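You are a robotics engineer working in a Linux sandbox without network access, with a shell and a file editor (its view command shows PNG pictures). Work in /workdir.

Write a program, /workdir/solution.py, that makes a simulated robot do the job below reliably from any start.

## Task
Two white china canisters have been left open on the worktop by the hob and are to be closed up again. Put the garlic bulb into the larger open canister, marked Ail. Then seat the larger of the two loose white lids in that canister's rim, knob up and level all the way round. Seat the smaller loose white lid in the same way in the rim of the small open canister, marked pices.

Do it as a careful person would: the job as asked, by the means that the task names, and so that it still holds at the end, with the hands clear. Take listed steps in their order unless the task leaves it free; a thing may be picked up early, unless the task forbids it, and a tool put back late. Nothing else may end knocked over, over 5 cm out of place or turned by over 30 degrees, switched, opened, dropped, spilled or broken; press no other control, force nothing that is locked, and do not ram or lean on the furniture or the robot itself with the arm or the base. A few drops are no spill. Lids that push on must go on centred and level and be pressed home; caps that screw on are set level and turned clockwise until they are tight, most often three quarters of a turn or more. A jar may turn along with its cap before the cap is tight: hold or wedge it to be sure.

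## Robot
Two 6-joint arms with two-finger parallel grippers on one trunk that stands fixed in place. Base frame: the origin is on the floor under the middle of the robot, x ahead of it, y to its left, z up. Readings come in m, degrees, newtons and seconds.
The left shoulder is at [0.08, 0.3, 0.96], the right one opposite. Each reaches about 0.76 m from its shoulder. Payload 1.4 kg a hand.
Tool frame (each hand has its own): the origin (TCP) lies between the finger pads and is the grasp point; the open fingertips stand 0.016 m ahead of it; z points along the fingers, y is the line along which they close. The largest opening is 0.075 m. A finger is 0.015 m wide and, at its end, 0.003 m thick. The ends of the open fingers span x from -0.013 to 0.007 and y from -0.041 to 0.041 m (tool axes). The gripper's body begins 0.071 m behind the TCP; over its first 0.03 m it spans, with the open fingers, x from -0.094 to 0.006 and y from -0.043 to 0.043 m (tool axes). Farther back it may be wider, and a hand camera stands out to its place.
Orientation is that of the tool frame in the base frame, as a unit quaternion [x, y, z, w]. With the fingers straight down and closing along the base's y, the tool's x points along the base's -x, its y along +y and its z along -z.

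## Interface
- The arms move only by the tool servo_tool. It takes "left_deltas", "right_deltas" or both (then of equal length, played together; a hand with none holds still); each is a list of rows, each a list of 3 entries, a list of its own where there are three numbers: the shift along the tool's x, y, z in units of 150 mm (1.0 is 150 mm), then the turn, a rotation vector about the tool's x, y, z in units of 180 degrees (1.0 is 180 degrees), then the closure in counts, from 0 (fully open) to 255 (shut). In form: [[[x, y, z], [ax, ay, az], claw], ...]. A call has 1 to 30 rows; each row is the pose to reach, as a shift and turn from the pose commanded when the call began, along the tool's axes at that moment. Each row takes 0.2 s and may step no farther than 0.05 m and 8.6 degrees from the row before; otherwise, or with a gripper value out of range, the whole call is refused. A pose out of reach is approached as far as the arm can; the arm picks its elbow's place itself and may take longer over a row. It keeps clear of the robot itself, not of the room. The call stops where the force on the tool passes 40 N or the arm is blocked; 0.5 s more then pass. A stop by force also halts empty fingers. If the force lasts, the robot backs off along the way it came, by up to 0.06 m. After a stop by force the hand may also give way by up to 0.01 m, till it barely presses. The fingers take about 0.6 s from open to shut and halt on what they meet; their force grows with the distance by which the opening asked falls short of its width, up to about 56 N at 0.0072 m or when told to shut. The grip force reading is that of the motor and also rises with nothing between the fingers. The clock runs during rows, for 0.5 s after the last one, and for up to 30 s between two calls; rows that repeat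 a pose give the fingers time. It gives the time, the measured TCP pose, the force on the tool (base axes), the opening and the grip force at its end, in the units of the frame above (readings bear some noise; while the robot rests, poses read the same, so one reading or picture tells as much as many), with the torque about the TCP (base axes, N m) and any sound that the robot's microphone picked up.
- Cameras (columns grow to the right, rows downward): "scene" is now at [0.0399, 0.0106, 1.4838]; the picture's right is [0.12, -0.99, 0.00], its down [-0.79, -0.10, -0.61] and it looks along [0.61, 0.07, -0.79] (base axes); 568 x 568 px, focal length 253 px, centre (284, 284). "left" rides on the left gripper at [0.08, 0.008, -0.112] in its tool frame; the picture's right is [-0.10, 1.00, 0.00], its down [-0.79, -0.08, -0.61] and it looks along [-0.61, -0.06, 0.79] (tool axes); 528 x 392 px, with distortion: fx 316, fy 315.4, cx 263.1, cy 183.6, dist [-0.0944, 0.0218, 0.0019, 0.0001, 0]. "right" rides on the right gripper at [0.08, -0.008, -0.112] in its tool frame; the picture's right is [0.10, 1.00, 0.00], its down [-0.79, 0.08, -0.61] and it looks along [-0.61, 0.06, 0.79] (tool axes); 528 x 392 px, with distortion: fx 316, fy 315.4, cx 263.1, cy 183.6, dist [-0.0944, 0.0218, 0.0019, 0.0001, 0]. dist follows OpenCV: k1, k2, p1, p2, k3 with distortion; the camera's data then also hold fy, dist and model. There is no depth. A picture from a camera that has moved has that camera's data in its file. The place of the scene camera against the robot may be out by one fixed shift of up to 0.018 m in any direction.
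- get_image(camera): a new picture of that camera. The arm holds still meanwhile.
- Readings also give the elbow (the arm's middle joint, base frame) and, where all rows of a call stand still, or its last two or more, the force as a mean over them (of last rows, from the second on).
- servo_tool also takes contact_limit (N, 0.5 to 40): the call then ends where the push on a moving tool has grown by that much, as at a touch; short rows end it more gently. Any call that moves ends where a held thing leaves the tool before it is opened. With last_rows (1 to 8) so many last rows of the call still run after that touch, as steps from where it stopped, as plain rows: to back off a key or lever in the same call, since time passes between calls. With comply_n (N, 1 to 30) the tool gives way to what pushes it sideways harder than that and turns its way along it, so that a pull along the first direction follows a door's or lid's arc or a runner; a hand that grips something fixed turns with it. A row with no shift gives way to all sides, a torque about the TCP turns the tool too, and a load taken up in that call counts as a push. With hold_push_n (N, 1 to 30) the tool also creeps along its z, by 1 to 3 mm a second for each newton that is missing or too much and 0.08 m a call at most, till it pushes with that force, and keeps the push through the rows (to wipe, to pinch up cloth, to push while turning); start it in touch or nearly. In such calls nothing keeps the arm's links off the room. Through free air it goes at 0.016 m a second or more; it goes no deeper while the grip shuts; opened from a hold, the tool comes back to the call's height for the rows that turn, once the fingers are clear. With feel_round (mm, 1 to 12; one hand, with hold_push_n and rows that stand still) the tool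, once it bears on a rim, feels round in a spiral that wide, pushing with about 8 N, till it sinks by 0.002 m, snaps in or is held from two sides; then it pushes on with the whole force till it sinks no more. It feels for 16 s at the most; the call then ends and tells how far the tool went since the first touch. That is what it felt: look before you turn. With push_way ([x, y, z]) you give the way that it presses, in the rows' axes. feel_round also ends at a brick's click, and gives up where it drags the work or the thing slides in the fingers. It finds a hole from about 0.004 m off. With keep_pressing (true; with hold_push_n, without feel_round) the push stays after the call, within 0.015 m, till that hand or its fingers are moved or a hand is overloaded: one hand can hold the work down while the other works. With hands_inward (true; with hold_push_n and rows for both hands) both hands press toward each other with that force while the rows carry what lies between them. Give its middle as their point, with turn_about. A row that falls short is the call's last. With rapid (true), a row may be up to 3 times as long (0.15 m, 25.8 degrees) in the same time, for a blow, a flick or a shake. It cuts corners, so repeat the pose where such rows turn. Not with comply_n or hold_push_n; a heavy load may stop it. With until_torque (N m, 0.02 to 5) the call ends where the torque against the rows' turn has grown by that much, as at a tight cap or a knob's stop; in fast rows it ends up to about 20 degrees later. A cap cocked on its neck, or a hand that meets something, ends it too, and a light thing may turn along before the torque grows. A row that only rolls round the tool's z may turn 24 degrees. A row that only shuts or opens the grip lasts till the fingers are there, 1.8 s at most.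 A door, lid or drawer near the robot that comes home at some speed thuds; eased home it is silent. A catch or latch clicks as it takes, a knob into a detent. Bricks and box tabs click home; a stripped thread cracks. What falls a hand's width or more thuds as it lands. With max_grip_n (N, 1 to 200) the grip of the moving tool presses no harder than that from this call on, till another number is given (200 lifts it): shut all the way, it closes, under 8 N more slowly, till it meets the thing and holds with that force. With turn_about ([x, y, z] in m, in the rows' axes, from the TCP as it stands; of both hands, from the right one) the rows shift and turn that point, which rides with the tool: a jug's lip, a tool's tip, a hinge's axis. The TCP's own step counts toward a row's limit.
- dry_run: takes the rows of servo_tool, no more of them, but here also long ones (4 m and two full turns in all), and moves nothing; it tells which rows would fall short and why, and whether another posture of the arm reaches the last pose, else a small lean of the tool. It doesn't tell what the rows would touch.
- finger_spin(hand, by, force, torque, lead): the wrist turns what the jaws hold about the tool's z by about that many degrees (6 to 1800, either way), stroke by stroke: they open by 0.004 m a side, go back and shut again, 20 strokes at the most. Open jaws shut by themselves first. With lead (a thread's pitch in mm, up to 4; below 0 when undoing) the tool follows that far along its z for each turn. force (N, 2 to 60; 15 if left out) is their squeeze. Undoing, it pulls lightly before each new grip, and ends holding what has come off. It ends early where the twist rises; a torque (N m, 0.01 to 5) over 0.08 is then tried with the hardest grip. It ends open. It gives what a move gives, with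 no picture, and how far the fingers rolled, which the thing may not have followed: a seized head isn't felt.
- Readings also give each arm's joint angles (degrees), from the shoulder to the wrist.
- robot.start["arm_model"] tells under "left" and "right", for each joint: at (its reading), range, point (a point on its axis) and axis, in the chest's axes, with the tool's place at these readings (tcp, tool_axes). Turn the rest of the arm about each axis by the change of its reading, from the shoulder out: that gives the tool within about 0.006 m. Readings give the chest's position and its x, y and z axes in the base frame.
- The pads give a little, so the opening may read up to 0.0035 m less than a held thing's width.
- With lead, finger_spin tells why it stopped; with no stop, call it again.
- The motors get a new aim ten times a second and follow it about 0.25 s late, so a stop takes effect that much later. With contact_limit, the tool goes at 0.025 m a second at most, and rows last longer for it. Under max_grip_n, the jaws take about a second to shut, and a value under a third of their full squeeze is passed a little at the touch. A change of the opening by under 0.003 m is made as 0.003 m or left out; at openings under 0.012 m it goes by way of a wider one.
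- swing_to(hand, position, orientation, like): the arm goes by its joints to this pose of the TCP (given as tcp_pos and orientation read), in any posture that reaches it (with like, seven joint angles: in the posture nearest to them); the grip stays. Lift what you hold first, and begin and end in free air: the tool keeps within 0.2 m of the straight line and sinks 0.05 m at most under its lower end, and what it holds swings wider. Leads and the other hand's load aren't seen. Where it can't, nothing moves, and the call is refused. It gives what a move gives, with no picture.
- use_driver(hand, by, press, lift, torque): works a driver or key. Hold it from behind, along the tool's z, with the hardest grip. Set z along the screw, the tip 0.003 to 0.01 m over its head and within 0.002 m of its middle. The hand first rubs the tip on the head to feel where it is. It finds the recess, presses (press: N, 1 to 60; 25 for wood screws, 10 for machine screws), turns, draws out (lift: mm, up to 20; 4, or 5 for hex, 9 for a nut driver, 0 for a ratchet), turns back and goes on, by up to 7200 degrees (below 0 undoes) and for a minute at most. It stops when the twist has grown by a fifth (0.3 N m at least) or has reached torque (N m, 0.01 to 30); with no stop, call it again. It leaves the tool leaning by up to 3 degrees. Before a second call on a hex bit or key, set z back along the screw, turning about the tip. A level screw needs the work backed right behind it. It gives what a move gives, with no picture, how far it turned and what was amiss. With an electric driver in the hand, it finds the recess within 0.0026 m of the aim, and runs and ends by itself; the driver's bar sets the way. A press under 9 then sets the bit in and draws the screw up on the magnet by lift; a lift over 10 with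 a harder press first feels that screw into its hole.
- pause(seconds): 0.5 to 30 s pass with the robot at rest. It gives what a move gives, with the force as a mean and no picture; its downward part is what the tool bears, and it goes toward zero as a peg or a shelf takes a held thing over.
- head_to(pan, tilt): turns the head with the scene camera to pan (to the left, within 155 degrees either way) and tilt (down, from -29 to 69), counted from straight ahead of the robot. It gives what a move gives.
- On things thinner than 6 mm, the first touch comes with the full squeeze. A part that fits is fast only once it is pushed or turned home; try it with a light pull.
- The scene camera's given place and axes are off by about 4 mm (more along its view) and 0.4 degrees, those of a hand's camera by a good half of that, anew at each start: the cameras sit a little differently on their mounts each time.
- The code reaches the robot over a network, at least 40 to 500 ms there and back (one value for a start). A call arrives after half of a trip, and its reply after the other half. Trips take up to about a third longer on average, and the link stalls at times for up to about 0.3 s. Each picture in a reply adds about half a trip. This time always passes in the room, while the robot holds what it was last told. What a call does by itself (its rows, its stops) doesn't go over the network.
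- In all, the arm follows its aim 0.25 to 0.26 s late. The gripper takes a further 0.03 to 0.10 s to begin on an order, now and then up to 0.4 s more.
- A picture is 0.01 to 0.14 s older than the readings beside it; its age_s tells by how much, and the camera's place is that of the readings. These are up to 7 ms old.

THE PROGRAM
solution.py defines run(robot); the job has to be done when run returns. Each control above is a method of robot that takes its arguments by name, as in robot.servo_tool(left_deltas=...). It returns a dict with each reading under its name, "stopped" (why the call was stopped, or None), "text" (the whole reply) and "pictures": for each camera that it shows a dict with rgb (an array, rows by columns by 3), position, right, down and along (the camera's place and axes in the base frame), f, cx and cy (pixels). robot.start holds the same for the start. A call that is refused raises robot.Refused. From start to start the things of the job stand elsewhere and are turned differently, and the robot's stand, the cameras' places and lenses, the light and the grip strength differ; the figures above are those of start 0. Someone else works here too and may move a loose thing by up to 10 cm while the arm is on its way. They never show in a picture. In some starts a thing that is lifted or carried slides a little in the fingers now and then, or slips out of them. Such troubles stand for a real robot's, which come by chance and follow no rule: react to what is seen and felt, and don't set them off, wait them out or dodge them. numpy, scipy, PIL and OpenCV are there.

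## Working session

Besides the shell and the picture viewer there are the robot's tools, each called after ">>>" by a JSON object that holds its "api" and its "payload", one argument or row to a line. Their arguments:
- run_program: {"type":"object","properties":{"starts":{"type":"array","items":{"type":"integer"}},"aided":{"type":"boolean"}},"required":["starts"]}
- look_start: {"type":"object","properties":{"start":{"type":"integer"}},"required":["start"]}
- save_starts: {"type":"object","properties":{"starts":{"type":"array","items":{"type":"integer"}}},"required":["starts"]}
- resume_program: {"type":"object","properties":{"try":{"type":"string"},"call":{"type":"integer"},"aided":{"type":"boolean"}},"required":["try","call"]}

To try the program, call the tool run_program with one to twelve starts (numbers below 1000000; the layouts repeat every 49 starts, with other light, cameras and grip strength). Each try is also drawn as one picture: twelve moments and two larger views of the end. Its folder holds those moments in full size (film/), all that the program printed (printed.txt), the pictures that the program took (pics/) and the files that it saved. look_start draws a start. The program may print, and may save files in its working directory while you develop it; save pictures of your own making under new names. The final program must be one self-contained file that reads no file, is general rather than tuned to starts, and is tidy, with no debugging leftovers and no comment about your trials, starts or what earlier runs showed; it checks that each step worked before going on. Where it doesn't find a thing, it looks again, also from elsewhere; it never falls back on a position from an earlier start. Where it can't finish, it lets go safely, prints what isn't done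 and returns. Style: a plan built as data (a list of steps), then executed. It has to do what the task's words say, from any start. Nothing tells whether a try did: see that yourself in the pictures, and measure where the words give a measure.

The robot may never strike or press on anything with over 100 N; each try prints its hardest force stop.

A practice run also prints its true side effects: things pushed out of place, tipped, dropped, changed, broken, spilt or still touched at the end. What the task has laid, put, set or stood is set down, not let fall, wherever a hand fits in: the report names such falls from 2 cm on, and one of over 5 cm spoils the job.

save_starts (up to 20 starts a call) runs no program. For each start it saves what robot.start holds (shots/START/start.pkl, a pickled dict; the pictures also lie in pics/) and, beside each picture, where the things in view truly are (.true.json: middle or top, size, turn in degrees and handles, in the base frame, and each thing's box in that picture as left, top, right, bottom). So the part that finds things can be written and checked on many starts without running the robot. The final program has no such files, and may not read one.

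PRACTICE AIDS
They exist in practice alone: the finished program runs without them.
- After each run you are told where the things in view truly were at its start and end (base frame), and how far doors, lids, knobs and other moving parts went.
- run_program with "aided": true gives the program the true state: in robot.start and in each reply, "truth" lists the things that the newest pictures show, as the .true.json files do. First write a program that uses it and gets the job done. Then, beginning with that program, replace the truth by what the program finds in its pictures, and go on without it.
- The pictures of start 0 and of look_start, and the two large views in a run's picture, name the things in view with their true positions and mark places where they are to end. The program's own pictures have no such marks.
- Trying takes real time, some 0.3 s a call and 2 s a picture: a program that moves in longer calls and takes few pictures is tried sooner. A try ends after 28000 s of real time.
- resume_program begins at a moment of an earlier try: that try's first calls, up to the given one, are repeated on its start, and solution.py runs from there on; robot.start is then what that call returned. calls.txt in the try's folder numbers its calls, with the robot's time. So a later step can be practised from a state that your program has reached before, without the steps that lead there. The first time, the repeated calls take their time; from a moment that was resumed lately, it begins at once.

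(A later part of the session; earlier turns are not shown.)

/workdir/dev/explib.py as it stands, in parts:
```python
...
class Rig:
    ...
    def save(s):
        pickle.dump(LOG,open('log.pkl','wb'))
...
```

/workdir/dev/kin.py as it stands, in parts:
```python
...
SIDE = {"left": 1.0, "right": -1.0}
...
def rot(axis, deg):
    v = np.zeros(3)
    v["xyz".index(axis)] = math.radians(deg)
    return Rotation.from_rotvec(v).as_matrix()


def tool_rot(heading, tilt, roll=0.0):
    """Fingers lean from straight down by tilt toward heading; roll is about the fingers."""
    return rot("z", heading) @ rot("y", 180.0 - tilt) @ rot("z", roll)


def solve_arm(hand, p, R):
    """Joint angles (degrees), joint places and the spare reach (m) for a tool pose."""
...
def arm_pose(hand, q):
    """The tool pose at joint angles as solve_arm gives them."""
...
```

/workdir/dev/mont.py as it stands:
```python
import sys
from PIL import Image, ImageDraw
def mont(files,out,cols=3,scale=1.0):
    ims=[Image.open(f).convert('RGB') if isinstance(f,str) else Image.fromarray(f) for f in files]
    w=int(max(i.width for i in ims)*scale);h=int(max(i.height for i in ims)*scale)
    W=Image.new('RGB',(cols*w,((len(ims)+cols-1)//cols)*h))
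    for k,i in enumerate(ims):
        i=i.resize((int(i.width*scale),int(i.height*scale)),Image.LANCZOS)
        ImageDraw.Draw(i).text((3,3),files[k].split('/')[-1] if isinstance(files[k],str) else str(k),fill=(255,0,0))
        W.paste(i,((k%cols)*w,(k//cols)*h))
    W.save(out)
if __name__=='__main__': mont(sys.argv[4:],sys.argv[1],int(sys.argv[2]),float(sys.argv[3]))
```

```bash
cd /workdir/runs/006_start0; grep -v "^{" printed.txt | cut -c1-160| head -14; python3 - <<'E'
import pickle
L=pickle.load(open('log.pkl','rb'))
for i,e in enumerate(L):
    t=[l for l in e['rep']['text'].split('\n') if ':' not in l or 'reach' in l or 'sound' in l]
    if t and t!=['taken']: print(i,e['tag'],t)
E
python3 /workdir/dev/mont.py /tmp/a.png 3 1 $(ls pics/*right.png | grep -v 000_ | head -9)
```

```text
go left t 1.7 err mm [-1.6  1.1 -3.5] deg [0.3 0.8 0.4] F [0.7, -0.6, -2.4] open 0.0749 0.1 None []
jgo left t 3.6 err mm [-1.6 -1.8  1. ] deg [-0.1  0.2 -0.6] F [-2.4, -1.3, -4.2] open 0.0749 0.0 None
go right t 5.3 err mm [ 0.6  0.4 -4.9] deg [0.3 0.8 0.1] F [3.3, 0.0, 0.0] open 0.0749 0.0 None []
jgo right t 7.2 err mm [-1.8  0.7  1.2] deg [-0.4 -0.3  0.2] F [2.8, -0.2, 2.1] open 0.0749 0.0 None
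UNREACHABLE [0.4501954  0.00745763 0.96391557] [ 3.82366294e+01  6.36826744e+01  1.37607851e+01  9.75565405e+01
  4.10263418e-16 -5.66493496e-15] -0.041198456494507485
UNREACHABLE [0.4563335  0.0122942  0.96140619] [ 3.82366294e+01  6.66679972e+01  1.37607851e+01  1.04571218e+02
 -6.11159568e-16 -5.69958541e-15] -0.08204779796087625
jgo right t 12.6 err mm [34.3 25.7 15.5] deg [ 6.5 -8.3 -0.5] F [-5.4, -2.5, -4.9] open 0.0749 0.0 None
jgo right t 14.9 err mm [-32.6 -28.1  -3.2] deg [-7.6  9.  -0.2] F [5.6, 4.4, 2.4] open 0.049 0.0 None
go right t 16.5 err mm [ 5.8  2.  14.8] deg [ 1.3 -2.3  0.3] F [0.4, 1.3, 2.4] open 0.049 0.0 None []
go right t 18.2 err mm [ 2.9  0.4 14.3] deg [ 1.8 -2.5  0.3] F [-4.3, -4.1, 4.5] open 0.049 0.0 None []
go right t 19.3 err mm [ 6.1  4.5 13.8] deg [ 1.6 -2.1 -0.1] F [-3.9, -4.7, 5.9] open 0.049 0.1 None []
grip 0.0 8.7 None
```

View /tmp/a.png

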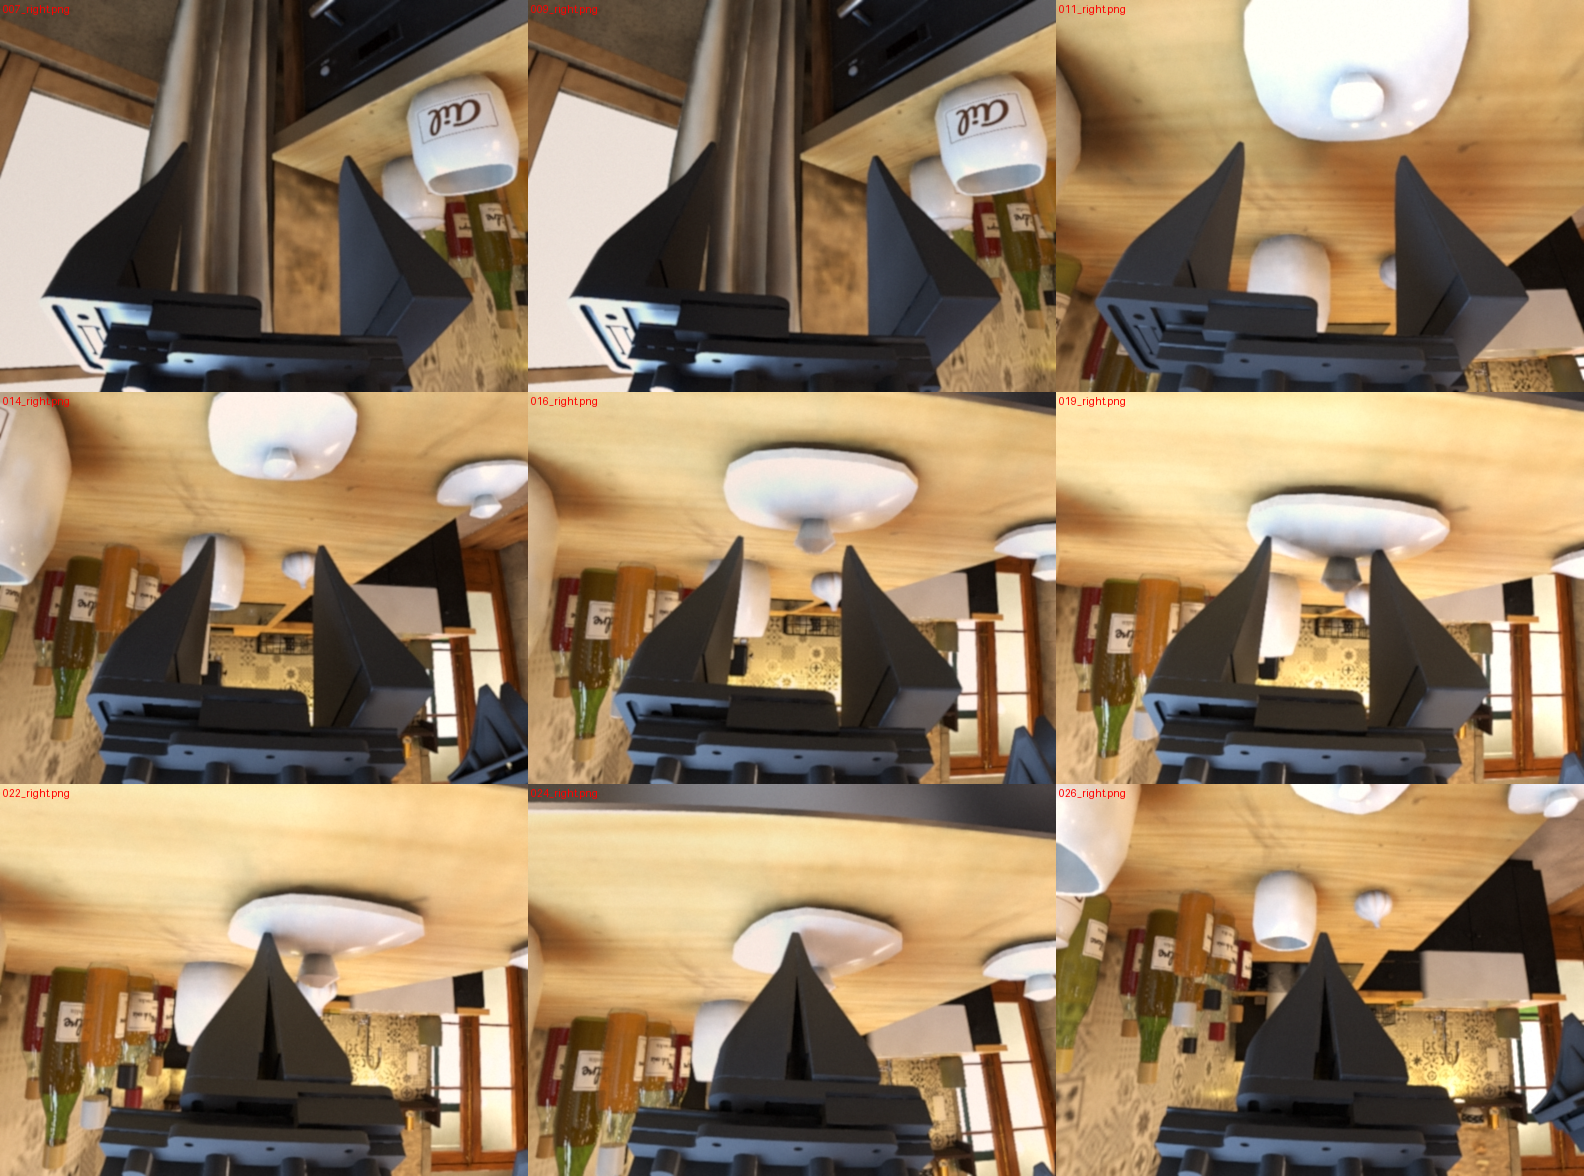

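```bash
cd /workdir/runs/006_start0; python3 - <<'E'
import pickle,sys
sys.path.insert(0,'/workdir/dev')
from kin import *
np.set_printoptions(precision=3,suppress=True,linewidth=160)
L=pickle.load(open('log.pkl','rb'))
for i,e in enumerate(L):
    if 'goal' in e and e['hand']=='right':
        print(i,e['tag'],e['goal'][0],solve_arm('right',*e['goal'])[0].round(1),round(solve_arm('right',*e['goal'])[2],3),e['rep']['right_joint angles'])
print(L[10]['rep']['text'][-700:])
print([k for k in L[10]['rep']])
E
```

```text
3 go [ 0.369 -0.301  0.99 ] [-0.1 13.1 87.  74.9  0.  -0.1] 0.102 [-0.2, 14.0, 0.0, 87.2, 74.7, 89.7, -0.2]
4 jgo [ 0.36 -0.36  1.1 ] [-11.3 -10.1  90.   65.1  -0.    0. ] 0.11 [-11.1, -10.8, 0.0, 90.3, 65.1, 90.3, -0.2]
9 jgo [0.444 0.002 0.965] [38.2 54.9 26.3 83.8  0.  -0. ] 0.003 [38.1, 57.4, 0.0, 19.5, 77.5, 90.1, 0.4]
11 jgo [ 0.422 -0.019  0.978] [ 35.9  11.3 101.4  22.8   7.2  -7.2] 0.144 [35.7, 11.1, 0.0, 96.9, 39.3, 83.5, -7.7]
13 go [ 0.427 -0.014  0.951] [ 36.   14.  104.3  17.1   7.   -7.1] 0.153 [35.8, 12.9, 0.0, 103.7, 16.3, 82.8, -7.7]
15 go [0.442 0.001 0.93 ] [ 36.6  19.6 102.   13.8   6.7  -6.7] 0.145 [36.3, 17.6, 0.0, 103.1, 11.7, 82.9, -7.0]
16 go [0.442 0.001 0.93 ] [ 36.6  19.6 102.   13.8   6.7  -6.7] 0.145 [36.6, 18.9, 0.0, 101.3, 12.6, 83.4, -6.5]
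20 go [0.442 0.001 0.98 ] [36.6 17.3 93.5 24.6  6.7 -6.7] 0.12 [36.8, 19.6, 0.0, 94.7, 28.1, 83.0, -6.4]
22 jgo [ 0.42 -0.02  1.1 ] [37.4 13.  71.3 50.7  1.9 -1.9] 0.064 [36.9, 15.1, 0.0, 70.0, 50.8, 86.8, -2.4]
taken
['stopped', 'text', 'taken', 'truth', 'pictures']
```

```bash
cd /workdir/runs/006_start0; python3 - <<'E'
import pickle,sys
L=pickle.load(open('log.pkl','rb'))
for i in (9,11,20):
    print(i,[l for l in L[i]['rep']['text'].split('\n') if not l.startswith(('left','chest','head'))])
print([k for k in L[9]['rep']])
E
```

```text
9 ['time: 12.6', 'right_tcp_pos: [0.4781, 0.0281, 0.9805]', 'right_orientation: [-0.315, 0.923, 0.072, 0.209]', 'right_force: [-5.4, -2.5, -4.9]', 'right_torque: [0.87, -0.95, -0.08]', 'right_opening: 0.0749', 'right_grip_force: 0.0', 'right_joint angles: [38.1, 57.4, 0.0, 19.5, 77.5, 90.1, 0.4]', 'right_elbow: [0.2509, -0.1499, 1.102]', "right joints allow a turn about the tool's z of: [120.0, -120.0]"]
11 ['time: 14.9', 'right_tcp_pos: [0.3898, -0.0474, 0.9751]', 'right_orientation: [-0.369, 0.884, 0.12, 0.26]', 'right_force: [5.6, 4.4, 2.4]', 'right_torque: [0.03, 0.09, -0.11]', 'right_opening: 0.049', 'right_grip_force: 0.0', 'right_joint angles: [35.7, 11.1, 0.0, 96.9, 39.3, 83.5, -7.7]', 'right_elbow: [0.1181, -0.2589, 1.2189]', "right joints allow a turn about the tool's z of: [130.0, -110.0]"]
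20 ['time: 26.0', 'right_tcp_pos: [0.4253, -0.0075, 0.9458]', 'right_orientation: [-0.366, 0.871, 0.141, 0.295]', 'right_force: [-4.1, -3.0, -1.8]', 'right_torque: [-0.01, -0.05, -0.01]', 'right_opening: 0.0', 'right_grip_force: 9.4', 'right_joint angles: [36.8, 19.6, 0.0, 94.7, 28.1, 83.0, -6.4]', 'right_elbow: [0.1471, -0.2351, 1.209]', "right joints allow a turn about the tool's z of: [120.0, -110.0]"]
['stopped', 'text', 'time', 'left_tcp_pos', 'left_orientation', 'left_force', 'left_torque', 'left_opening', 'left_grip_force', 'left_joint angles', 'left_elbow', 'right_tcp_pos', 'right_orientation', 'right_force', 'right_torque', 'right_opening', 'right_grip_force', 'right_joint angles', 'right_elbow', "right joints allow a turn about the tool's z of", 'chest position', 'chest axes', 'head pan, tilt', 'truth', 'pictures']
```

View /workdir/runs/006_start0/film.png

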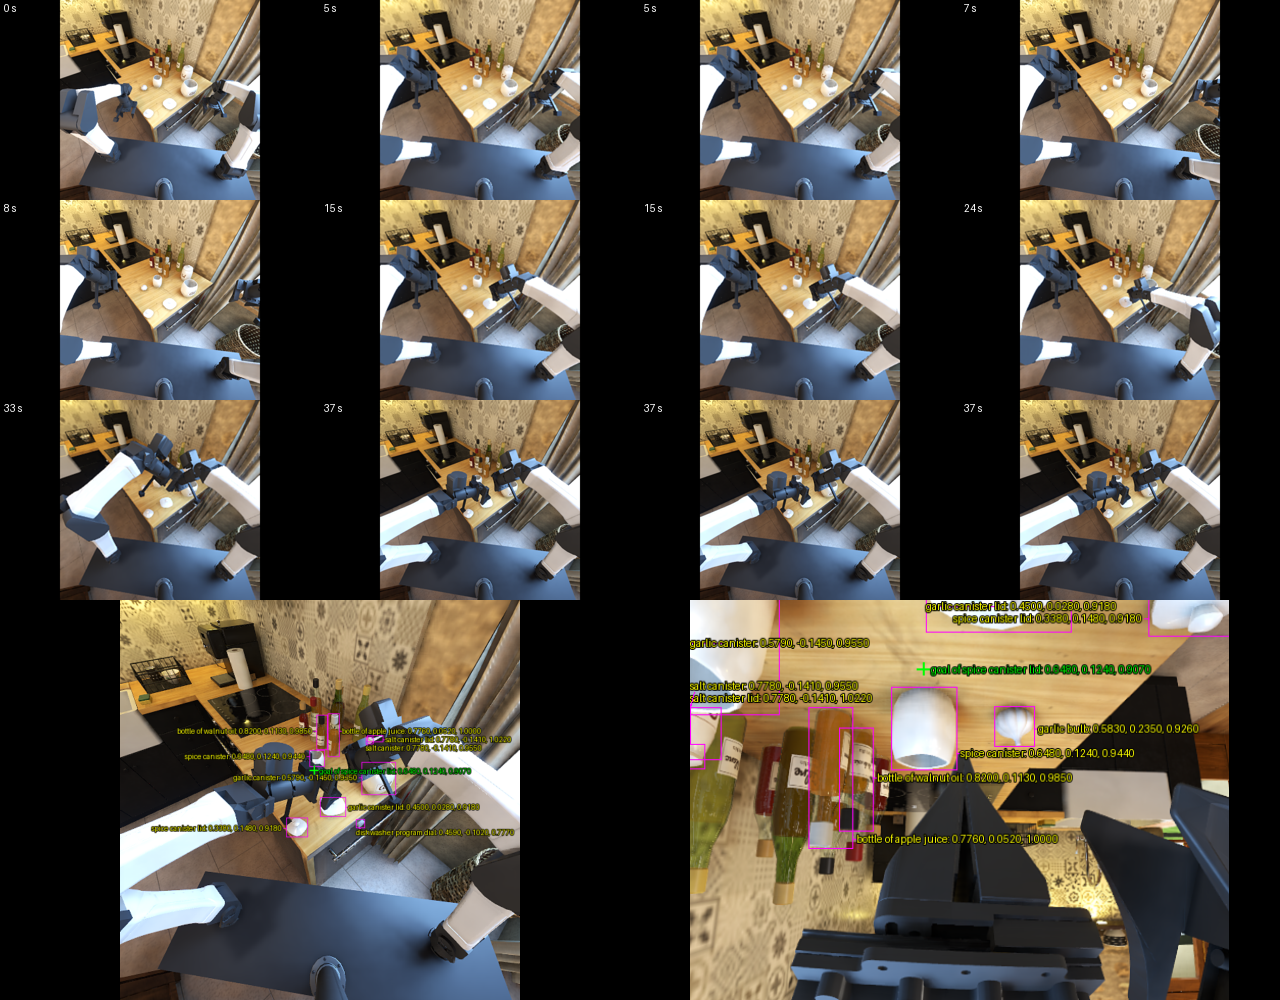

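```bash
cd /workdir/runs/006_start0; python3 - <<'E'
import pickle,sys
sys.path.insert(0,'/workdir/dev')
from kin import *
np.set_printoptions(precision=4,suppress=True,linewidth=160)
L=pickle.load(open('log.pkl','rb'))
for i,e in enumerate(L):
    if e['tag']=='pic' and e['cam']!='scene':
        h=e['cam'];p=e['rep']['pictures'][h];s=e['state']
        P=np.array(s[h+'_tcp_pos']);R=Rotation.from_quat(s[h+'_orientation']).as_matrix()
        print(i,h,R.T@(p['position']-P),R.T@p['along'],R.T@p['right'],p['age_s'])
print(L[9]['rep']['time'],L[4]['rep']['time'])
E
cat calls.txt | head -14
```

```text
6 right [ 0.0804 -0.0078 -0.1131] [-0.6128  0.0585  0.788 ] [0.0983 0.9952 0.0026] 0.113
8 right [ 0.0804 -0.0078 -0.113 ] [-0.6128  0.0585  0.788 ] [0.0983 0.9952 0.0026] 0.104
10 right [ 0.0813 -0.0073 -0.1104] [-0.6015  0.0581  0.7967] [0.0981 0.9952 0.0014] 0.119
12 right [ 0.0757 -0.0075 -0.1124] [-0.6247  0.0592  0.7788] [0.1009 0.9949 0.0053] 0.106
14 right [ 0.0802 -0.0073 -0.112 ] [-0.6076  0.0603  0.7919] [0.1003 0.995  0.0012] 0.105
17 right [ 0.0801 -0.007  -0.1118] [-0.6081  0.0588  0.7916] [0.0982 0.9951 0.0015] 0.087
19 right [ 0.0802 -0.0068 -0.112 ] [-0.6086  0.0591  0.7912] [0.0989 0.995  0.0017] 0.1
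21 right [ 0.0795 -0.007  -0.1121] [-0.6077  0.0585  0.792 ] [0.0998 0.995  0.0032] 0.112
23 right [ 0.0802 -0.0073 -0.112 ] [-0.6093  0.0594  0.7907] [0.0985 0.9952 0.0013] 0.109
24 left [ 0.0795  0.0086 -0.1112] [-0.6097 -0.062   0.7901] [-0.0972  0.9953  0.0031] 0.097
25 left [ 0.0795  0.0086 -0.1112] [-0.6097 -0.062   0.7901] [-0.0972  0.9953  0.0031] 0.092
27 left [ 0.0802  0.0084 -0.1116] [-0.6112 -0.0595  0.7892] [-0.0958  0.9955  0.0009] 0.109
29 left [ 0.0801  0.0082 -0.1119] [-0.6109 -0.0588  0.7895] [-0.0968  0.9953 -0.0007] 0.108
31 left [ 0.0803  0.0084 -0.1121] [-0.6101 -0.059   0.7901] [-0.0963  0.9953 -0.0001] 0.106
12.6 7.2
1 1.7 s servo_tool
2 3.6 s servo_tool
3 5.3 s servo_tool
4 7.2 s servo_tool
5 7.5 s get_image
6 7.8 s get_image
7 8.1 s get_image
8 8.5 s get_image
9 12.6 s servo_tool
10 12.8 s get_image
11 14.9 s servo_tool
12 15.1 s get_image
13 16.5 s servo_tool
14 16.8 s get_image
```

```bash
cd /workdir/runs/; python3 - <<'E'
from PIL import Image
W=Image.new('RGB',(1600,1200))
def c(f,b,s,xy):
    im=Image.open(f).crop(b); im=im.resize((im.width*s,im.height*s),Image.BICUBIC).rotate(180); W.paste(im,xy)
c('006_start0/pics/011_right.png',(170,0,430,160),3,(0,0))
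c('006_start0/pics/016_right.png',(180,40,400,180),3,(800,0))
c('006_start0/pics/019_right.png',(170,90,420,215),3,(0,490))
c('005_start0/pics/018_right.png',(20,80,260,200),3,(800,440))
c('005_start0/pics/011_right.png',(180,95,345,280),2,(0,830))
c('005_start0/pics/023_left.png',(270,0,410,80),4,(400,870))
c('005_start0/pics/021_left.png',(210,105,310,205),4,(1000,800))
W.save('/tmp/a.png')
E
```

```text
(no output)
```

View /tmp/a.png

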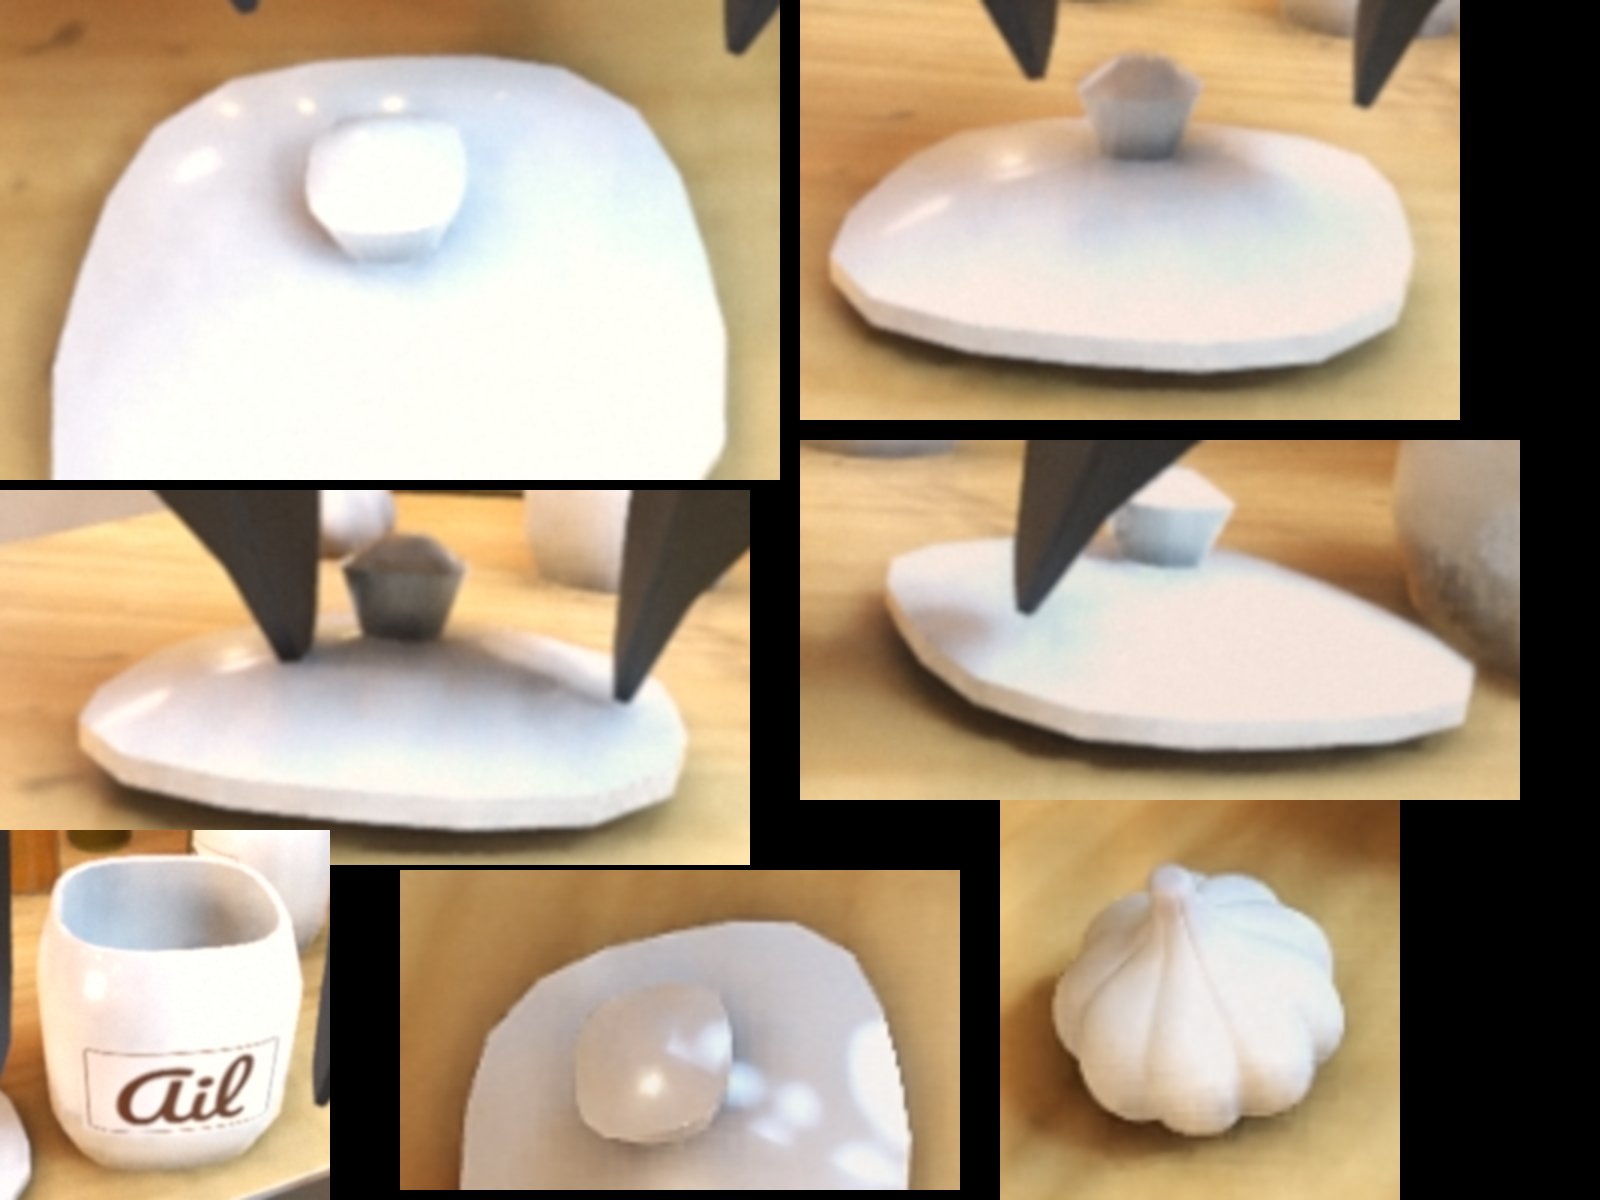

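```bash
cd /workdir/dev; cat > explib.py <<'E'
import pickle, time
LOG=[]
def fing(op):
    S=[]
    for sy in (-1,1):
        S+=[(0,sy*(op/2+.002),0.010,0.007),(-0.008,sy*(op/2+.004),-0.01,0.014),(-0.015,sy*(op/2+.005),-0.035,0.02),(-0.02,sy*0.03,-0.07,0.028),(-0.07,sy*0.03,-0.075,0.028)]
    S+=[(-0.044,0,-0.11,0.045),(-0.044,0,-0.16,0.045),(0.08,0,-0.114,0.018),(0.04,0,-0.125,0.015)]
    return np.array(S)
def clear(h,p,R,obs,op=0.075):
    S=fing(op);c=p+S[:,:3]@R.T;r=S[:,3]
    d=(c[:,2]-r-0.9).min()
    for x,y,rad,top in obs:
        dx=np.maximum(np.hypot(c[:,0]-x,c[:,1]-y)-rad,0);dz=np.maximum(c[:,2]-top,0)
        d=min(d,(np.hypot(dx,dz)-r).min())
    return d
class Rig:
    def __init__(s,robot):
        s.r=robot; s.last=robot.start; s.claw={'left':0,'right':0}
        s.note('start',robot.start); s.cmd={h:s.pose(h) for h in SIDE}; s.obs=[]
    def note(s,tag,rep,**k):
        LOG.append(dict(tag=tag,rep=rep,**k))
        if 'left_tcp_pos' in rep: s.last=rep
    def pose(s,h):
        return np.array(s.last[h+'_tcp_pos']),Rotation.from_quat(s.last[h+'_orientation']).as_matrix()
    def send(s,h,P,claw=None,tag='go',**kw):
        if claw is not None: s.claw[h]=claw
        while P:
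            p0,R0=s.cmd[h];Q,P=P[:30],P[30:]
            rows=[[list(R0.T@(a-p0)/0.15),list(Rotation.from_matrix(R0.T@b).as_rotvec(degrees=True)/180),s.claw[h]] for a,b in Q]
            rep=s.r.servo_tool(**{h+'_deltas':rows},**kw)
            s.cmd[h]=p,R=Q[-1]
            s.note(tag,rep,hand=h,goal=(p,R))
            p1,R1=s.pose(h)
            short='out of reach' in rep['text']
            print(tag,h,'t %.1f n %d'%(rep['time'],len(Q)),'err mm',np.round((p1-p)*1000,1),'deg',np.round(Rotation.from_matrix(R1@R.T).as_rotvec(degrees=True),1),'F',rep[h+'_force'],'open',rep[h+'_opening'],rep[h+'_grip_force'],rep['stopped'],'SHORT' if short else '', 'spare %.3f'%solve_arm(h,p,R)[2])
            if rep['stopped'] or short: s.cmd[h]=s.pose(h); break
        return rep
    def line(s,h,p,R=None,step=0.03,turn=7):
        p0,R0=s.cmd[h]
        if R is None: R=R0
        d=np.array(p)-p0; w=Rotation.from_matrix(R0.T@R).as_rotvec()
        n=max(1,int(math.ceil(max(np.linalg.norm(d)/step,math.degrees(np.linalg.norm(w))/turn))))
        return [(p0+d*(i+1)/n,R0@Rotation.from_rotvec(w*(i+1)/n).as_matrix()) for i in range(n)]
    def go(s,h,p,R=None,step=0.03,hold=1,**kw):
        P=s.line(h,p,R,step); return s.send(h,P+P[-1:]*hold,**kw)
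    def jpath(s,h,A,B,step=0.035):
        q0=solve_arm(h,*A)[0];q1=solve_arm(h,*B)[0]
        for n in range(1,60):
            P=[arm_pose(h,q0+(q1-q0)*i/n) for i in range(n+1)]
            if all(np.linalg.norm(a[0]-b[0])<step and Rotation.from_matrix(a[1].T@b[1]).magnitude()<math.radians(7.5) for a,b in zip(P,P[1:])): break
        return P[1:]
    def jgo(s,h,p,R,margin=0.025,**kw):
        p=np.array(p);q1,_,sp=solve_arm(h,p,R)
        if sp<0.002 or abs(q1[3])>86: print('UNREACHABLE',p,q1.round(),round(sp,3)); return
        if s.obs and clear(h,p,R,s.obs)<margin: print('BLOCKED',p); return
        A=s.cmd[h];P=s.jpath(h,A,(p,R))
        if s.obs and min(clear(h,a,b,s.obs) for a,b in P)<margin:
            def up(A):
                a=solve_arm(h,*A)[0][0]
                return np.array([0.06,0.3*SIDE[h],0])+rot('z',a)@[0.36,0,1.12],tool_rot(a,45)
            U,V=up(A),up((p,R))
            P=s.jpath(h,A,U)+s.jpath(h,U,V)+s.jpath(h,V,(p,R))
            if min(clear(h,a,b,s.obs) for a,b in P)<margin-0.012: print('NO PATH'); return
        return s.send(h,P+P[-1:],tag='jgo',**kw)
    def grip(s,h,claw,n=4,**kw):
        return s.send(h,[s.cmd[h]]*n,claw=claw,tag='grip',**kw)
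    def pause(s,t,h):
        rep=s.r.pause(seconds=t); s.note('pause',rep); p1,R1=s.pose(h);p,R=s.cmd[h]
        print('  pause err mm',np.round((p1-p)*1000,1),'deg',np.round(Rotation.from_matrix(R1@R.T).as_rotvec(degrees=True),1),rep[h+'_force'])
    def pic(s,cam,tag='pic',**k):
        rep=s.r.get_image(camera=cam); s.note(tag,rep,cam=cam,state=s.last,**k); return rep
    def save(s):
        pickle.dump(LOG,open('log.pkl','wb'))
    def world(s):
        s.T=getattr(s,'T',{}); s.T.update(truth(s.pic('scene')))
        s.obs=[(t['centre'][0],t['centre'][1],t['size'][0]*0.55,t['foot_top_z'][1]) for t in s.T.values() if 'size' in t]
        return s.T
def truth(rep):
    return {x['name']:x for x in rep['truth']}
def heading_to(h,p): return math.degrees(math.atan2(p[1]-0.3*SIDE[h],p[0]-0.06))
def home(h): return np.array([0.33,0.36*SIDE[h],1.10]),tool_rot(heading_to(h,[0.33,0.36*SIDE[h]]),35)
CAM=np.array([0.08,0,-0.112])
def rise(g):
    for h in ('left','right'):
        p,R=g.pose(h); g.go(h,[p[0]-0.03,p[1],0.99],tool_rot(0,5))
        g.jgo(h,*home(h))
def look_from(h,target,cam_dir_heading,tilt,dist,up=0):
    R=tool_rot(cam_dir_heading,tilt)
    look=np.array([-math.sin(math.radians(37.7-up)),0,math.cos(math.radians(37.7-up))])
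    return np.array(target)-R@(look*dist+CAM),R
E
cat > e3.py <<'E'
def run(robot):
    g=Rig(robot)
    try:
        rise(g)
        T=g.world()
        for h,names in (('right',['garlic canister lid','garlic canister']),('left',['spice canister lid','spice canister','garlic bulb'])):
            first=True
            for n in names:
                can=n.endswith('canister')
                views=[(10,0.30,5,0),(25,0.25,10,0),(25,0.24,10,20),(40,0.22,14,0),(55,0.2,14,0),(70,0.19,22,0)] if can else [(0,0.24,10,0),(12,0.21,10,0),(12,0.21,10,-25),(30,0.21,10,0),(40,0.2,14,25)]
                for tilt,dist,up,dh in views:
                    c=np.array(g.T[n]['centre'])+[0,0,0.02*can]
                    p,R=look_from(h,c,heading_to(h,c)+dh,tilt,dist,up)
                    if g.jgo(h,p,R) is None: continue
                    if first: g.pause(1.0,h); first=False
                    g.T.update(truth(g.pic(h,target=n)))
                g.world()
            g.jgo(h,*home(h))
    finally: g.save()
E
cat kin.py explib.py e3.py > ../solution.py
```

```text
(no output)
```

>>> {"api": "run_program", "payload": {
  "starts": [0,2,12],
  "aided": true
}}

```text
start 0: the program ran to its end; ended at 47 s after 34 calls; force stops 0; side effects: none; picture: runs/007_start0/film.png
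truly, at the start (base frame, m): garlic bulb middle [0.583, 0.235, 0.926], turned -77.0 degrees; garlic canister middle [0.579, -0.145, 0.955], turned -61.0 degrees; garlic canister lid middle [0.442, 0.001, 0.918], turned -134.0 degrees; spice canister lid middle [0.338, 0.148, 0.918], turned 153.0 degrees; spice canister middle [0.648, 0.124, 0.944], turned 166.0 degrees; dishwasher program dial middle [0.459, -0.102, 0.777], turned to 0.0 degrees (shut 0.0, open 240.0); dishwasher power button middle [0.423, -0.053, 0.771], slid to -0.0 (shut 0.0, open 0.002); salt canister middle [0.778, -0.141, 0.955], turned -135.0 degrees; salt canister lid middle [0.778, -0.141, 1.022], turned -135.0 degrees
truly, at the end (base frame, m): garlic bulb middle [0.583, 0.235, 0.926], turned -77.0 degrees; garlic canister middle [0.579, -0.145, 0.955], turned -61.0 degrees; garlic canister lid middle [0.467, 0.05, 0.918], turned -134.0 degrees; spice canister lid middle [0.338, 0.148, 0.918], turned 153.0 degrees; spice canister middle [0.648, 0.124, 0.944], turned 166.0 degrees; dishwasher program dial middle [0.459, -0.102, 0.777], turned to 0.0 degrees (shut 0.0, open 240.0)
truly, parts that move: dishwasher program dial turns from 0 (shut) to 240 (open) degrees: 0 at the start, 0 to 0 on the way, 0 at the end; dishwasher power button slides from 0 (shut) to 2 (open) mm: -0 at the start, -0 to -0 on the way, -0 at the end; dishwasher start button slides from 0 (shut) to 2 (open) mm: -0 at the start, -0 to -0 on the way, -0 at the end
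 [4.1 5.4 2.7] deg [ 1.4 -1.3 -0.2] [-4.1, -3.0, -2.5]
UNREACHABLE [0.43561211 0.04118086 0.98665431] [42. 61. 14. 95. -5. 26.] -0.036
BLOCKED [0.42740437 0.0159497  0.97321915]
BLOCKED [0.44805703 0.00805785 0.97224027]
UNREACHABLE [ 0.47818526 -0.17510845  1.09906776] [ 17.  47.  14. 109.   0.  -0.] -0.051
jgo right t 17.4 n 15 err mm [ 2.7 -0.4  4.7] deg [ 0.5 -1.2  0.2] F [-11.2, -4.2, -7.7] open 0.0749 0.1 None  spare 0.009
UNREACHABLE [ 0.52196009 -0.18740534  1.0527402 ] [ 12.  50.  14.  93.  10. -22.] -0.001
BLOCKED [ 0.51772311 -0.16330042  1.03810169]
BLOCKED [ 0.52295427 -0.16173813  1.01548083]
BLOCKED [ 0.52451974 -0.1612706   1.02611511]
jgo right t 20.8 n 10 err mm [-1.6 -0.6 -1.9] deg [-0.   0.5  0.1] F [2.0, -0.6, 3.0] open 0.0749 0.1 None  spare 0.122
jgo left t 23.4 n 9 err mm [-0.4 -0.   0.6] deg [-0.3 -0.3  0.3] F [-2.7, 1.8, -2.1] open 0.0749 0.0 None  spare 0.086
  pause err mm [-0.4 -0.1  0.6] deg [-0.4 -0.2  0.3] [-1.5, 1.1, -1.3]
jgo left t 26.7 n 3 err mm [ 0.6 -0.5 -0.6] deg [0.  0.3 0. ] F [3.5, -1.2, 2.4] open 0.0749 0.1 None  spare 0.143
jgo left t 28.8 n 5 err mm [-0.4  0.4 -1.2] deg [ 0.2 -0.3  0.2] F [-2.1, 0.6, -2.0] open 0.0749 0.0 None  spare 0.140
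jgo left t 31.0 n 6 err mm [ 0.6 -0.1  0.4] deg [-0.   0.3 -0.4] F [2.3, -1.1, 1.0] open 0.0749 0.0 None  spare 0.224
jgo left t 35.3 n 16 err mm [-1.6 -1.   0.7] deg [ 0.1  0.5 -0.5] F [1.4, -5.2, 3.5] open 0.0749 0.1 None  spare 0.240
UNREACHABLE [0.54720376 0.1541703  1.08806776] [-17.  53.  14. 103.   0.  -0.] -0.099
UNREACHABLE [0.57228835 0.14666199 1.04780009] [-17.  54.  14.  87.  -0.   0.] -0.041
UNREACHABLE [0.57704471 0.11986336 1.0417402 ] [-20.  56.  14.  87.  10. -22.] -0.052
jgo left t 38.9 n 11 err mm [ 0.5 -0.   5.8] deg [-0.  -1.   0.2] F [-7.6, 2.0, -4.1] open 0.0749 0.1 None  spare 0.021
BLOCKED [0.59196455 0.14077252 1.00448083]
BLOCKED [0.59352973 0.14030403 1.01511511]
UNREACHABLE [0.55167888 0.23889268 1.02649447] [ -7.  59.  14. 107.  -0.   0.] -0.087
UNREACHABLE [0.5506456  0.2390211  0.99465431] [-7. 59. 14. 95.  0. -0.] -0.028
UNREACHABLE [0.55537634 0.25231792 0.99465431] [-6. 59. 14. 96. -5. 26.] -0.032
jgo left t 41.3 n 5 err mm [-0.1  0.3 -6.4] deg [0.3 1.  0. ] F [5.9, -0.6, 1.1] open 0.0749 0.0 None  spare 0.067
jgo left t 43.4 n 5 err mm [-0.5  1.1 -7.1] deg [-0.   1.  -0.4] F [4.3, -0.3, 0.7] open 0.0749 0.1 None  spare 0.086
jgo left t 47.0 n 11 err mm [2.2 1.1 1.8] deg [ 0.4 -0.5  0.4] F [2.0, -0.4, 2.5] open 0.0749 0.1 None  spare 0.122

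start 2: the program ran to its end; ended at 42 s after 36 calls; force stops 0; side effects: none; picture: runs/007_start2/film.png
truly, at the start (base frame, m): garlic bulb middle [0.63, 0.288, 0.926], turned 53.0 degrees; garlic canister middle [0.523, -0.097, 0.955], turned 78.0 degrees; garlic canister lid middle [0.434, 0.024, 0.918], turned 56.0 degrees; spice canister lid middle [0.352, 0.124, 0.918], turned 113.0 degrees; spice canister middle [0.52, 0.136, 0.944], turned 179.0 degrees; dishwasher program dial middle [0.459, -0.102, 0.777], turned to 0.0 degrees (shut 0.0, open 240.0); dishwasher power button middle [0.423, -0.053, 0.771], slid to -0.0 (shut 0.0, open 0.002); salt canister middle [0.747, -0.069, 0.955], turned -135.0 degrees; salt canister lid middle [0.747, -0.069, 1.022], turned -135.0 degrees
truly, at the end (base frame, m): garlic bulb middle [0.63, 0.288, 0.926], turned 53.0 degrees; garlic canister middle [0.523, -0.097, 0.955], turned 78.0 degrees; garlic canister lid middle [0.434, 0.024, 0.918], turned 56.0 degrees; spice canister lid middle [0.352, 0.124, 0.918], turned 113.0 degrees; spice canister middle [0.52, 0.136, 0.944], turned 179.0 degrees; dishwasher program dial middle [0.459, -0.102, 0.777], turned to 0.0 degrees (shut 0.0, open 240.0)
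truly, parts that move: dishwasher program dial turns from 0 (shut) to 240 (open) degrees: 0 at the start, 0 to 0 on the way, 0 at the end; dishwasher power button slides from 0 (shut) to 2 (open) mm: -0 at the start, -0 to -0 on the way, -0 at the end; dishwasher start button slides from 0 (shut) to 2 (open) mm: -0 at the start, -0 to -0 on the way, -0 at the end
96. -5. 26.] 0.0
BLOCKED [ 0.39452872 -0.01019437  0.97321915]
BLOCKED [ 0.41521    -0.01801091  0.97224027]
UNREACHABLE [ 0.42664026 -0.13924844  1.09906776] [ 24.  45.  14. 111.   0.  -0.] -0.025
jgo right t 9.8 n 10 err mm [-1.4 -0.9  0.8] deg [ 0.  -0.3 -0.1] F [-2.4, -2.7, -2.0] open 0.075 0.0 None  spare 0.035
  pause err mm [-1.4 -0.8  0.7] deg [ 0.  -0.3 -0.1] [-3.2, -1.7, -1.7]
jgo right t 12.9 n 4 err mm [-1.1  0.9  1.7] deg [-0.2 -0.5 -0.1] F [-5.7, -2.4, -4.0] open 0.075 0.1 None  spare 0.026
BLOCKED [ 0.46443094 -0.12267931  1.03810169]
BLOCKED [ 0.46943092 -0.12048709  1.01548083]
BLOCKED [ 0.47092722 -0.11983105  1.02611511]
jgo right t 15.9 n 10 err mm [0.3 1.9 0.1] deg [0.  0.4 0.4] F [1.7, 0.2, 1.3] open 0.075 0.0 None  spare 0.122
UNREACHABLE [0.32496846 0.14029298 1.01849447] [-31.  19.  74.  87.  -0.   0.] 0.069
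jgo left t 18.3 n 9 err mm [0.2 0.8 2.8] deg [-0.4 -0.4  0. ] F [-2.7, 1.6, -0.6] open 0.075 0.0 None  spare 0.126
  pause err mm [0.1 0.7 2.8] deg [-0.4 -0.4  0. ] [-0.7, 1.6, -0.5]
jgo left t 21.7 n 5 err mm [-0.8 -0.1 -0.3] deg [0.3 0.  0.1] F [-2.7, 0.5, -1.1] open 0.075 0.2 None  spare 0.123
jgo left t 23.6 n 6 err mm [ 0.5 -0.1 -0.6] deg [-0.1  0.3  0. ] F [3.1, -1.4, 1.9] open 0.075 0.0 None  spare 0.210
jgo left t 27.4 n 15 err mm [ 0.6 -0.3 -0.3] deg [ 0.2  0.  -0.3] F [0.4, -0.2, -0.8] open 0.075 0.0 None  spare 0.226
UNREACHABLE [0.42089544 0.17133293 1.08806776] [-20.  44.  14. 112.  -0.   0.] -0.005
jgo left t 29.8 n 7 err mm [-1.3  0.5  1.2] deg [ 0.3 -0.2  0.2] F [-4.7, 1.5, -2.5] open 0.075 0.1 None  spare 0.055
jgo left t 31.3 n 4 err mm [-0.5  1.1  1.9] deg [-0.3 -0.1  0. ] F [-1.0, 1.3, -0.3] open 0.075 0.1 None  spare 0.046
jgo left t 33.1 n 5 err mm [ 1.  -1.4 -1.8] deg [0.2 0.6 0.3] F [3.9, -2.6, 1.9] open 0.075 0.1 None  spare 0.118
BLOCKED [0.464905   0.15564256 1.00448083]
BLOCKED [0.46644392 0.15509391 1.01511511]
UNREACHABLE [0.5984449  0.28866432 1.02649447] [ -1.  61.  14. 105.   0.  -0.] -0.125
UNREACHABLE [0.5974039  0.28868623 0.99465431] [-1. 61. 14. 93.  0. -0.] -0.066
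UNREACHABLE [0.60074791 0.30239765 0.99465431] [-0. 62. 14. 94. -5. 26.] -0.069
jgo left t 37.2 n 16 err mm [-4.  -0.4  2.5] deg [-0.   0.2  0. ] F [-10.7, -1.7, -3.7] open 0.075 0.1 None  spare 0.030
jgo left t 39.2 n 5 err mm [ 0.2  0.8 -5.1] deg [-0.   0.6 -0.1] F [11.0, -1.6, 3.0] open 0.075 0.0 None  spare 0.050
jgo left t 42.3 n 11 err mm [3.6 0.7 1.4] deg [ 0.2 -0.6  0.1] F [2.1, 0.4, 2.4] open 0.075 0.1 None  spare 0.122

start 12: the program ran to its end; ended at 39 s after 33 calls; force stops 0; side effects: none; picture: runs/007_start12/film.png
truly, at the start (base frame, m): garlic bulb middle [0.511, 0.344, 0.926], turned -38.0 degrees; garlic canister middle [0.564, -0.001, 0.955], turned 145.0 degrees; garlic canister lid middle [0.442, 0.093, 0.918], turned 147.0 degrees; spice canister lid middle [0.35, 0.163, 0.918], turned 113.0 degrees; spice canister middle [0.565, 0.238, 0.944], turned 31.0 degrees; dishwasher program dial middle [0.459, -0.031, 0.777], turned to 0.0 degrees (shut 0.0, open 240.0); dishwasher start button middle [0.664, -0.223, 0.771], slid to -0.0 (shut 0.0, open 0.002); bottle of apple juice middle [0.738, 0.202, 1.0], turned -164.0 degrees; bottle of walnut oil middle [0.783, 0.264, 0.985], turned -110.0 degrees
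truly, at the end (base frame, m): garlic bulb middle [0.511, 0.344, 0.926], turned -38.0 degrees; garlic canister middle [0.564, -0.001, 0.955], turned 145.0 degrees; garlic canister lid middle [0.442, 0.093, 0.918], turned 147.0 degrees; spice canister lid middle [0.35, 0.163, 0.918], turned 113.0 degrees; spice canister middle [0.581, 0.188, 0.944], turned 31.0 degrees
truly, parts that move: dishwasher program dial turns from 0 (shut) to 240 (open) degrees: 0 at the start, 0 to 0 on the way, 0 at the end; dishwasher start button slides from 0 (shut) to 2 (open) mm: -0 at the start, -0 to -0 on the way, -0 at the end
  0.] -0.101
UNREACHABLE [0.41927548 0.0696211  0.98665431] [46. 61. 14. 93.  0. -0.] -0.042
UNREACHABLE [0.41152424 0.08141532 0.98665431] [47. 61. 14. 94. -5. 26.] -0.046
BLOCKED [0.40560059 0.05555244 0.97321915]
BLOCKED [0.42687505 0.04953489 0.97224027]
UNREACHABLE [ 0.47351096 -0.05468298  1.09906776] [ 31.  50.  14. 106.  -0.  -0.] -0.084
UNREACHABLE [ 0.49603045 -0.0413232   1.05880009] [31. 52. 14. 89.  0.  0.] -0.025
UNREACHABLE [ 0.51896153 -0.05598455  1.0527402 ] [ 27.  53.  14.  90.  10. -22.] -0.036
BLOCKED [ 0.50899924 -0.03362942  1.03810169]
BLOCKED [ 0.51369461 -0.03084387  1.01548083]
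BLOCKED [ 0.51509974 -0.03001027  1.02611511]
jgo right t 9.4 n 2 err mm [-0.9  0.9 -0.4] deg [0.1 0.3 0.1] F [1.6, 0.4, 2.1] open 0.075 0.0 None  spare 0.122
UNREACHABLE [0.32146213 0.17648168 1.01849447] [-25.  14.  80.  86.  -0.  -0.] 0.083
jgo left t 11.7 n 8 err mm [3.3 1.3 4.3] deg [-0.4 -0.9  0.3] F [0.3, 0.2, 1.8] open 0.075 0.1 None  spare 0.140
  pause err mm [3.2 1.3 4.2] deg [-0.4 -0.9  0.3] [0.0, 0.7, 1.7]
jgo left t 15.5 n 5 err mm [-0.4  0.5  0.3] deg [ 0.  -0.1 -0.1] F [-2.9, 0.6, -1.4] open 0.075 0.0 None  spare 0.137
jgo left t 17.7 n 6 err mm [0.8 1.2 0.3] deg [-0.1  0.7 -0.3] F [3.2, -0.2, 2.0] open 0.075 0.1 None  spare 0.221
jgo left t 22.0 n 16 err mm [-0.1 -2.1 -1.1] deg [ 0.1  0.3 -0.5] F [2.4, -3.6, 1.9] open 0.075 0.0 None  spare 0.237
UNREACHABLE [0.46056941 0.25082118 1.08806776] [ -7.  46.  14. 110.   0.  -0.] -0.019
jgo left t 25.0 n 8 err mm [-0.1  0.2 -0. ] deg [ 0.3 -0.5  0. ] F [-6.2, 0.4, -3.3] open 0.075 0.0 None  spare 0.041
jgo left t 26.9 n 4 err mm [ 0.2 -0.6  0.5] deg [-0.4 -0.5 -0.5] F [-6.6, 2.9, -5.5] open 0.075 0.1 None  spare 0.012
BLOCKED [0.51847711 0.20144062 1.02710169]
BLOCKED [0.52381463 0.20029321 1.00448083]
BLOCKED [0.52541194 0.19994983 1.01511511]
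UNREACHABLE [0.47958705 0.34093532 1.02649447] [  6.  55.  14. 111.   0.  -0.] -0.025
jgo left t 29.6 n 7 err mm [ 1.5  0.4 -2.8] deg [0.2 0.4 0.1] F [6.1, 1.6, 2.2] open 0.075 0.1 None  spare 0.034
jgo left t 31.7 n 5 err mm [ 0.6 -1.3  2.4] deg [ 0.2 -0.3 -0.1] F [1.6, 0.0, 1.4] open 0.075 0.0 None  spare 0.030
jgo left t 33.9 n 6 err mm [ 0.9 -0.  -3.8] deg [-0.2  1.  -0. ] F [-0.6, 1.4, -1.0] open 0.075 0.0 None  spare 0.126
jgo left t 36.0 n 5 err mm [ 0.5  1.7 -3.6] deg [-0.2  1.1 -0.2] F [3.3, 0.0, 0.9] open 0.075 0.0 None  spare 0.145
jgo left t 38.8 n 7 err mm [ 1.4 -0.5 -3.3] deg [ 0. -0. -0.] F [0.4, -0.6, -1.2] open 0.075 0.0 None  spare 0.122
```

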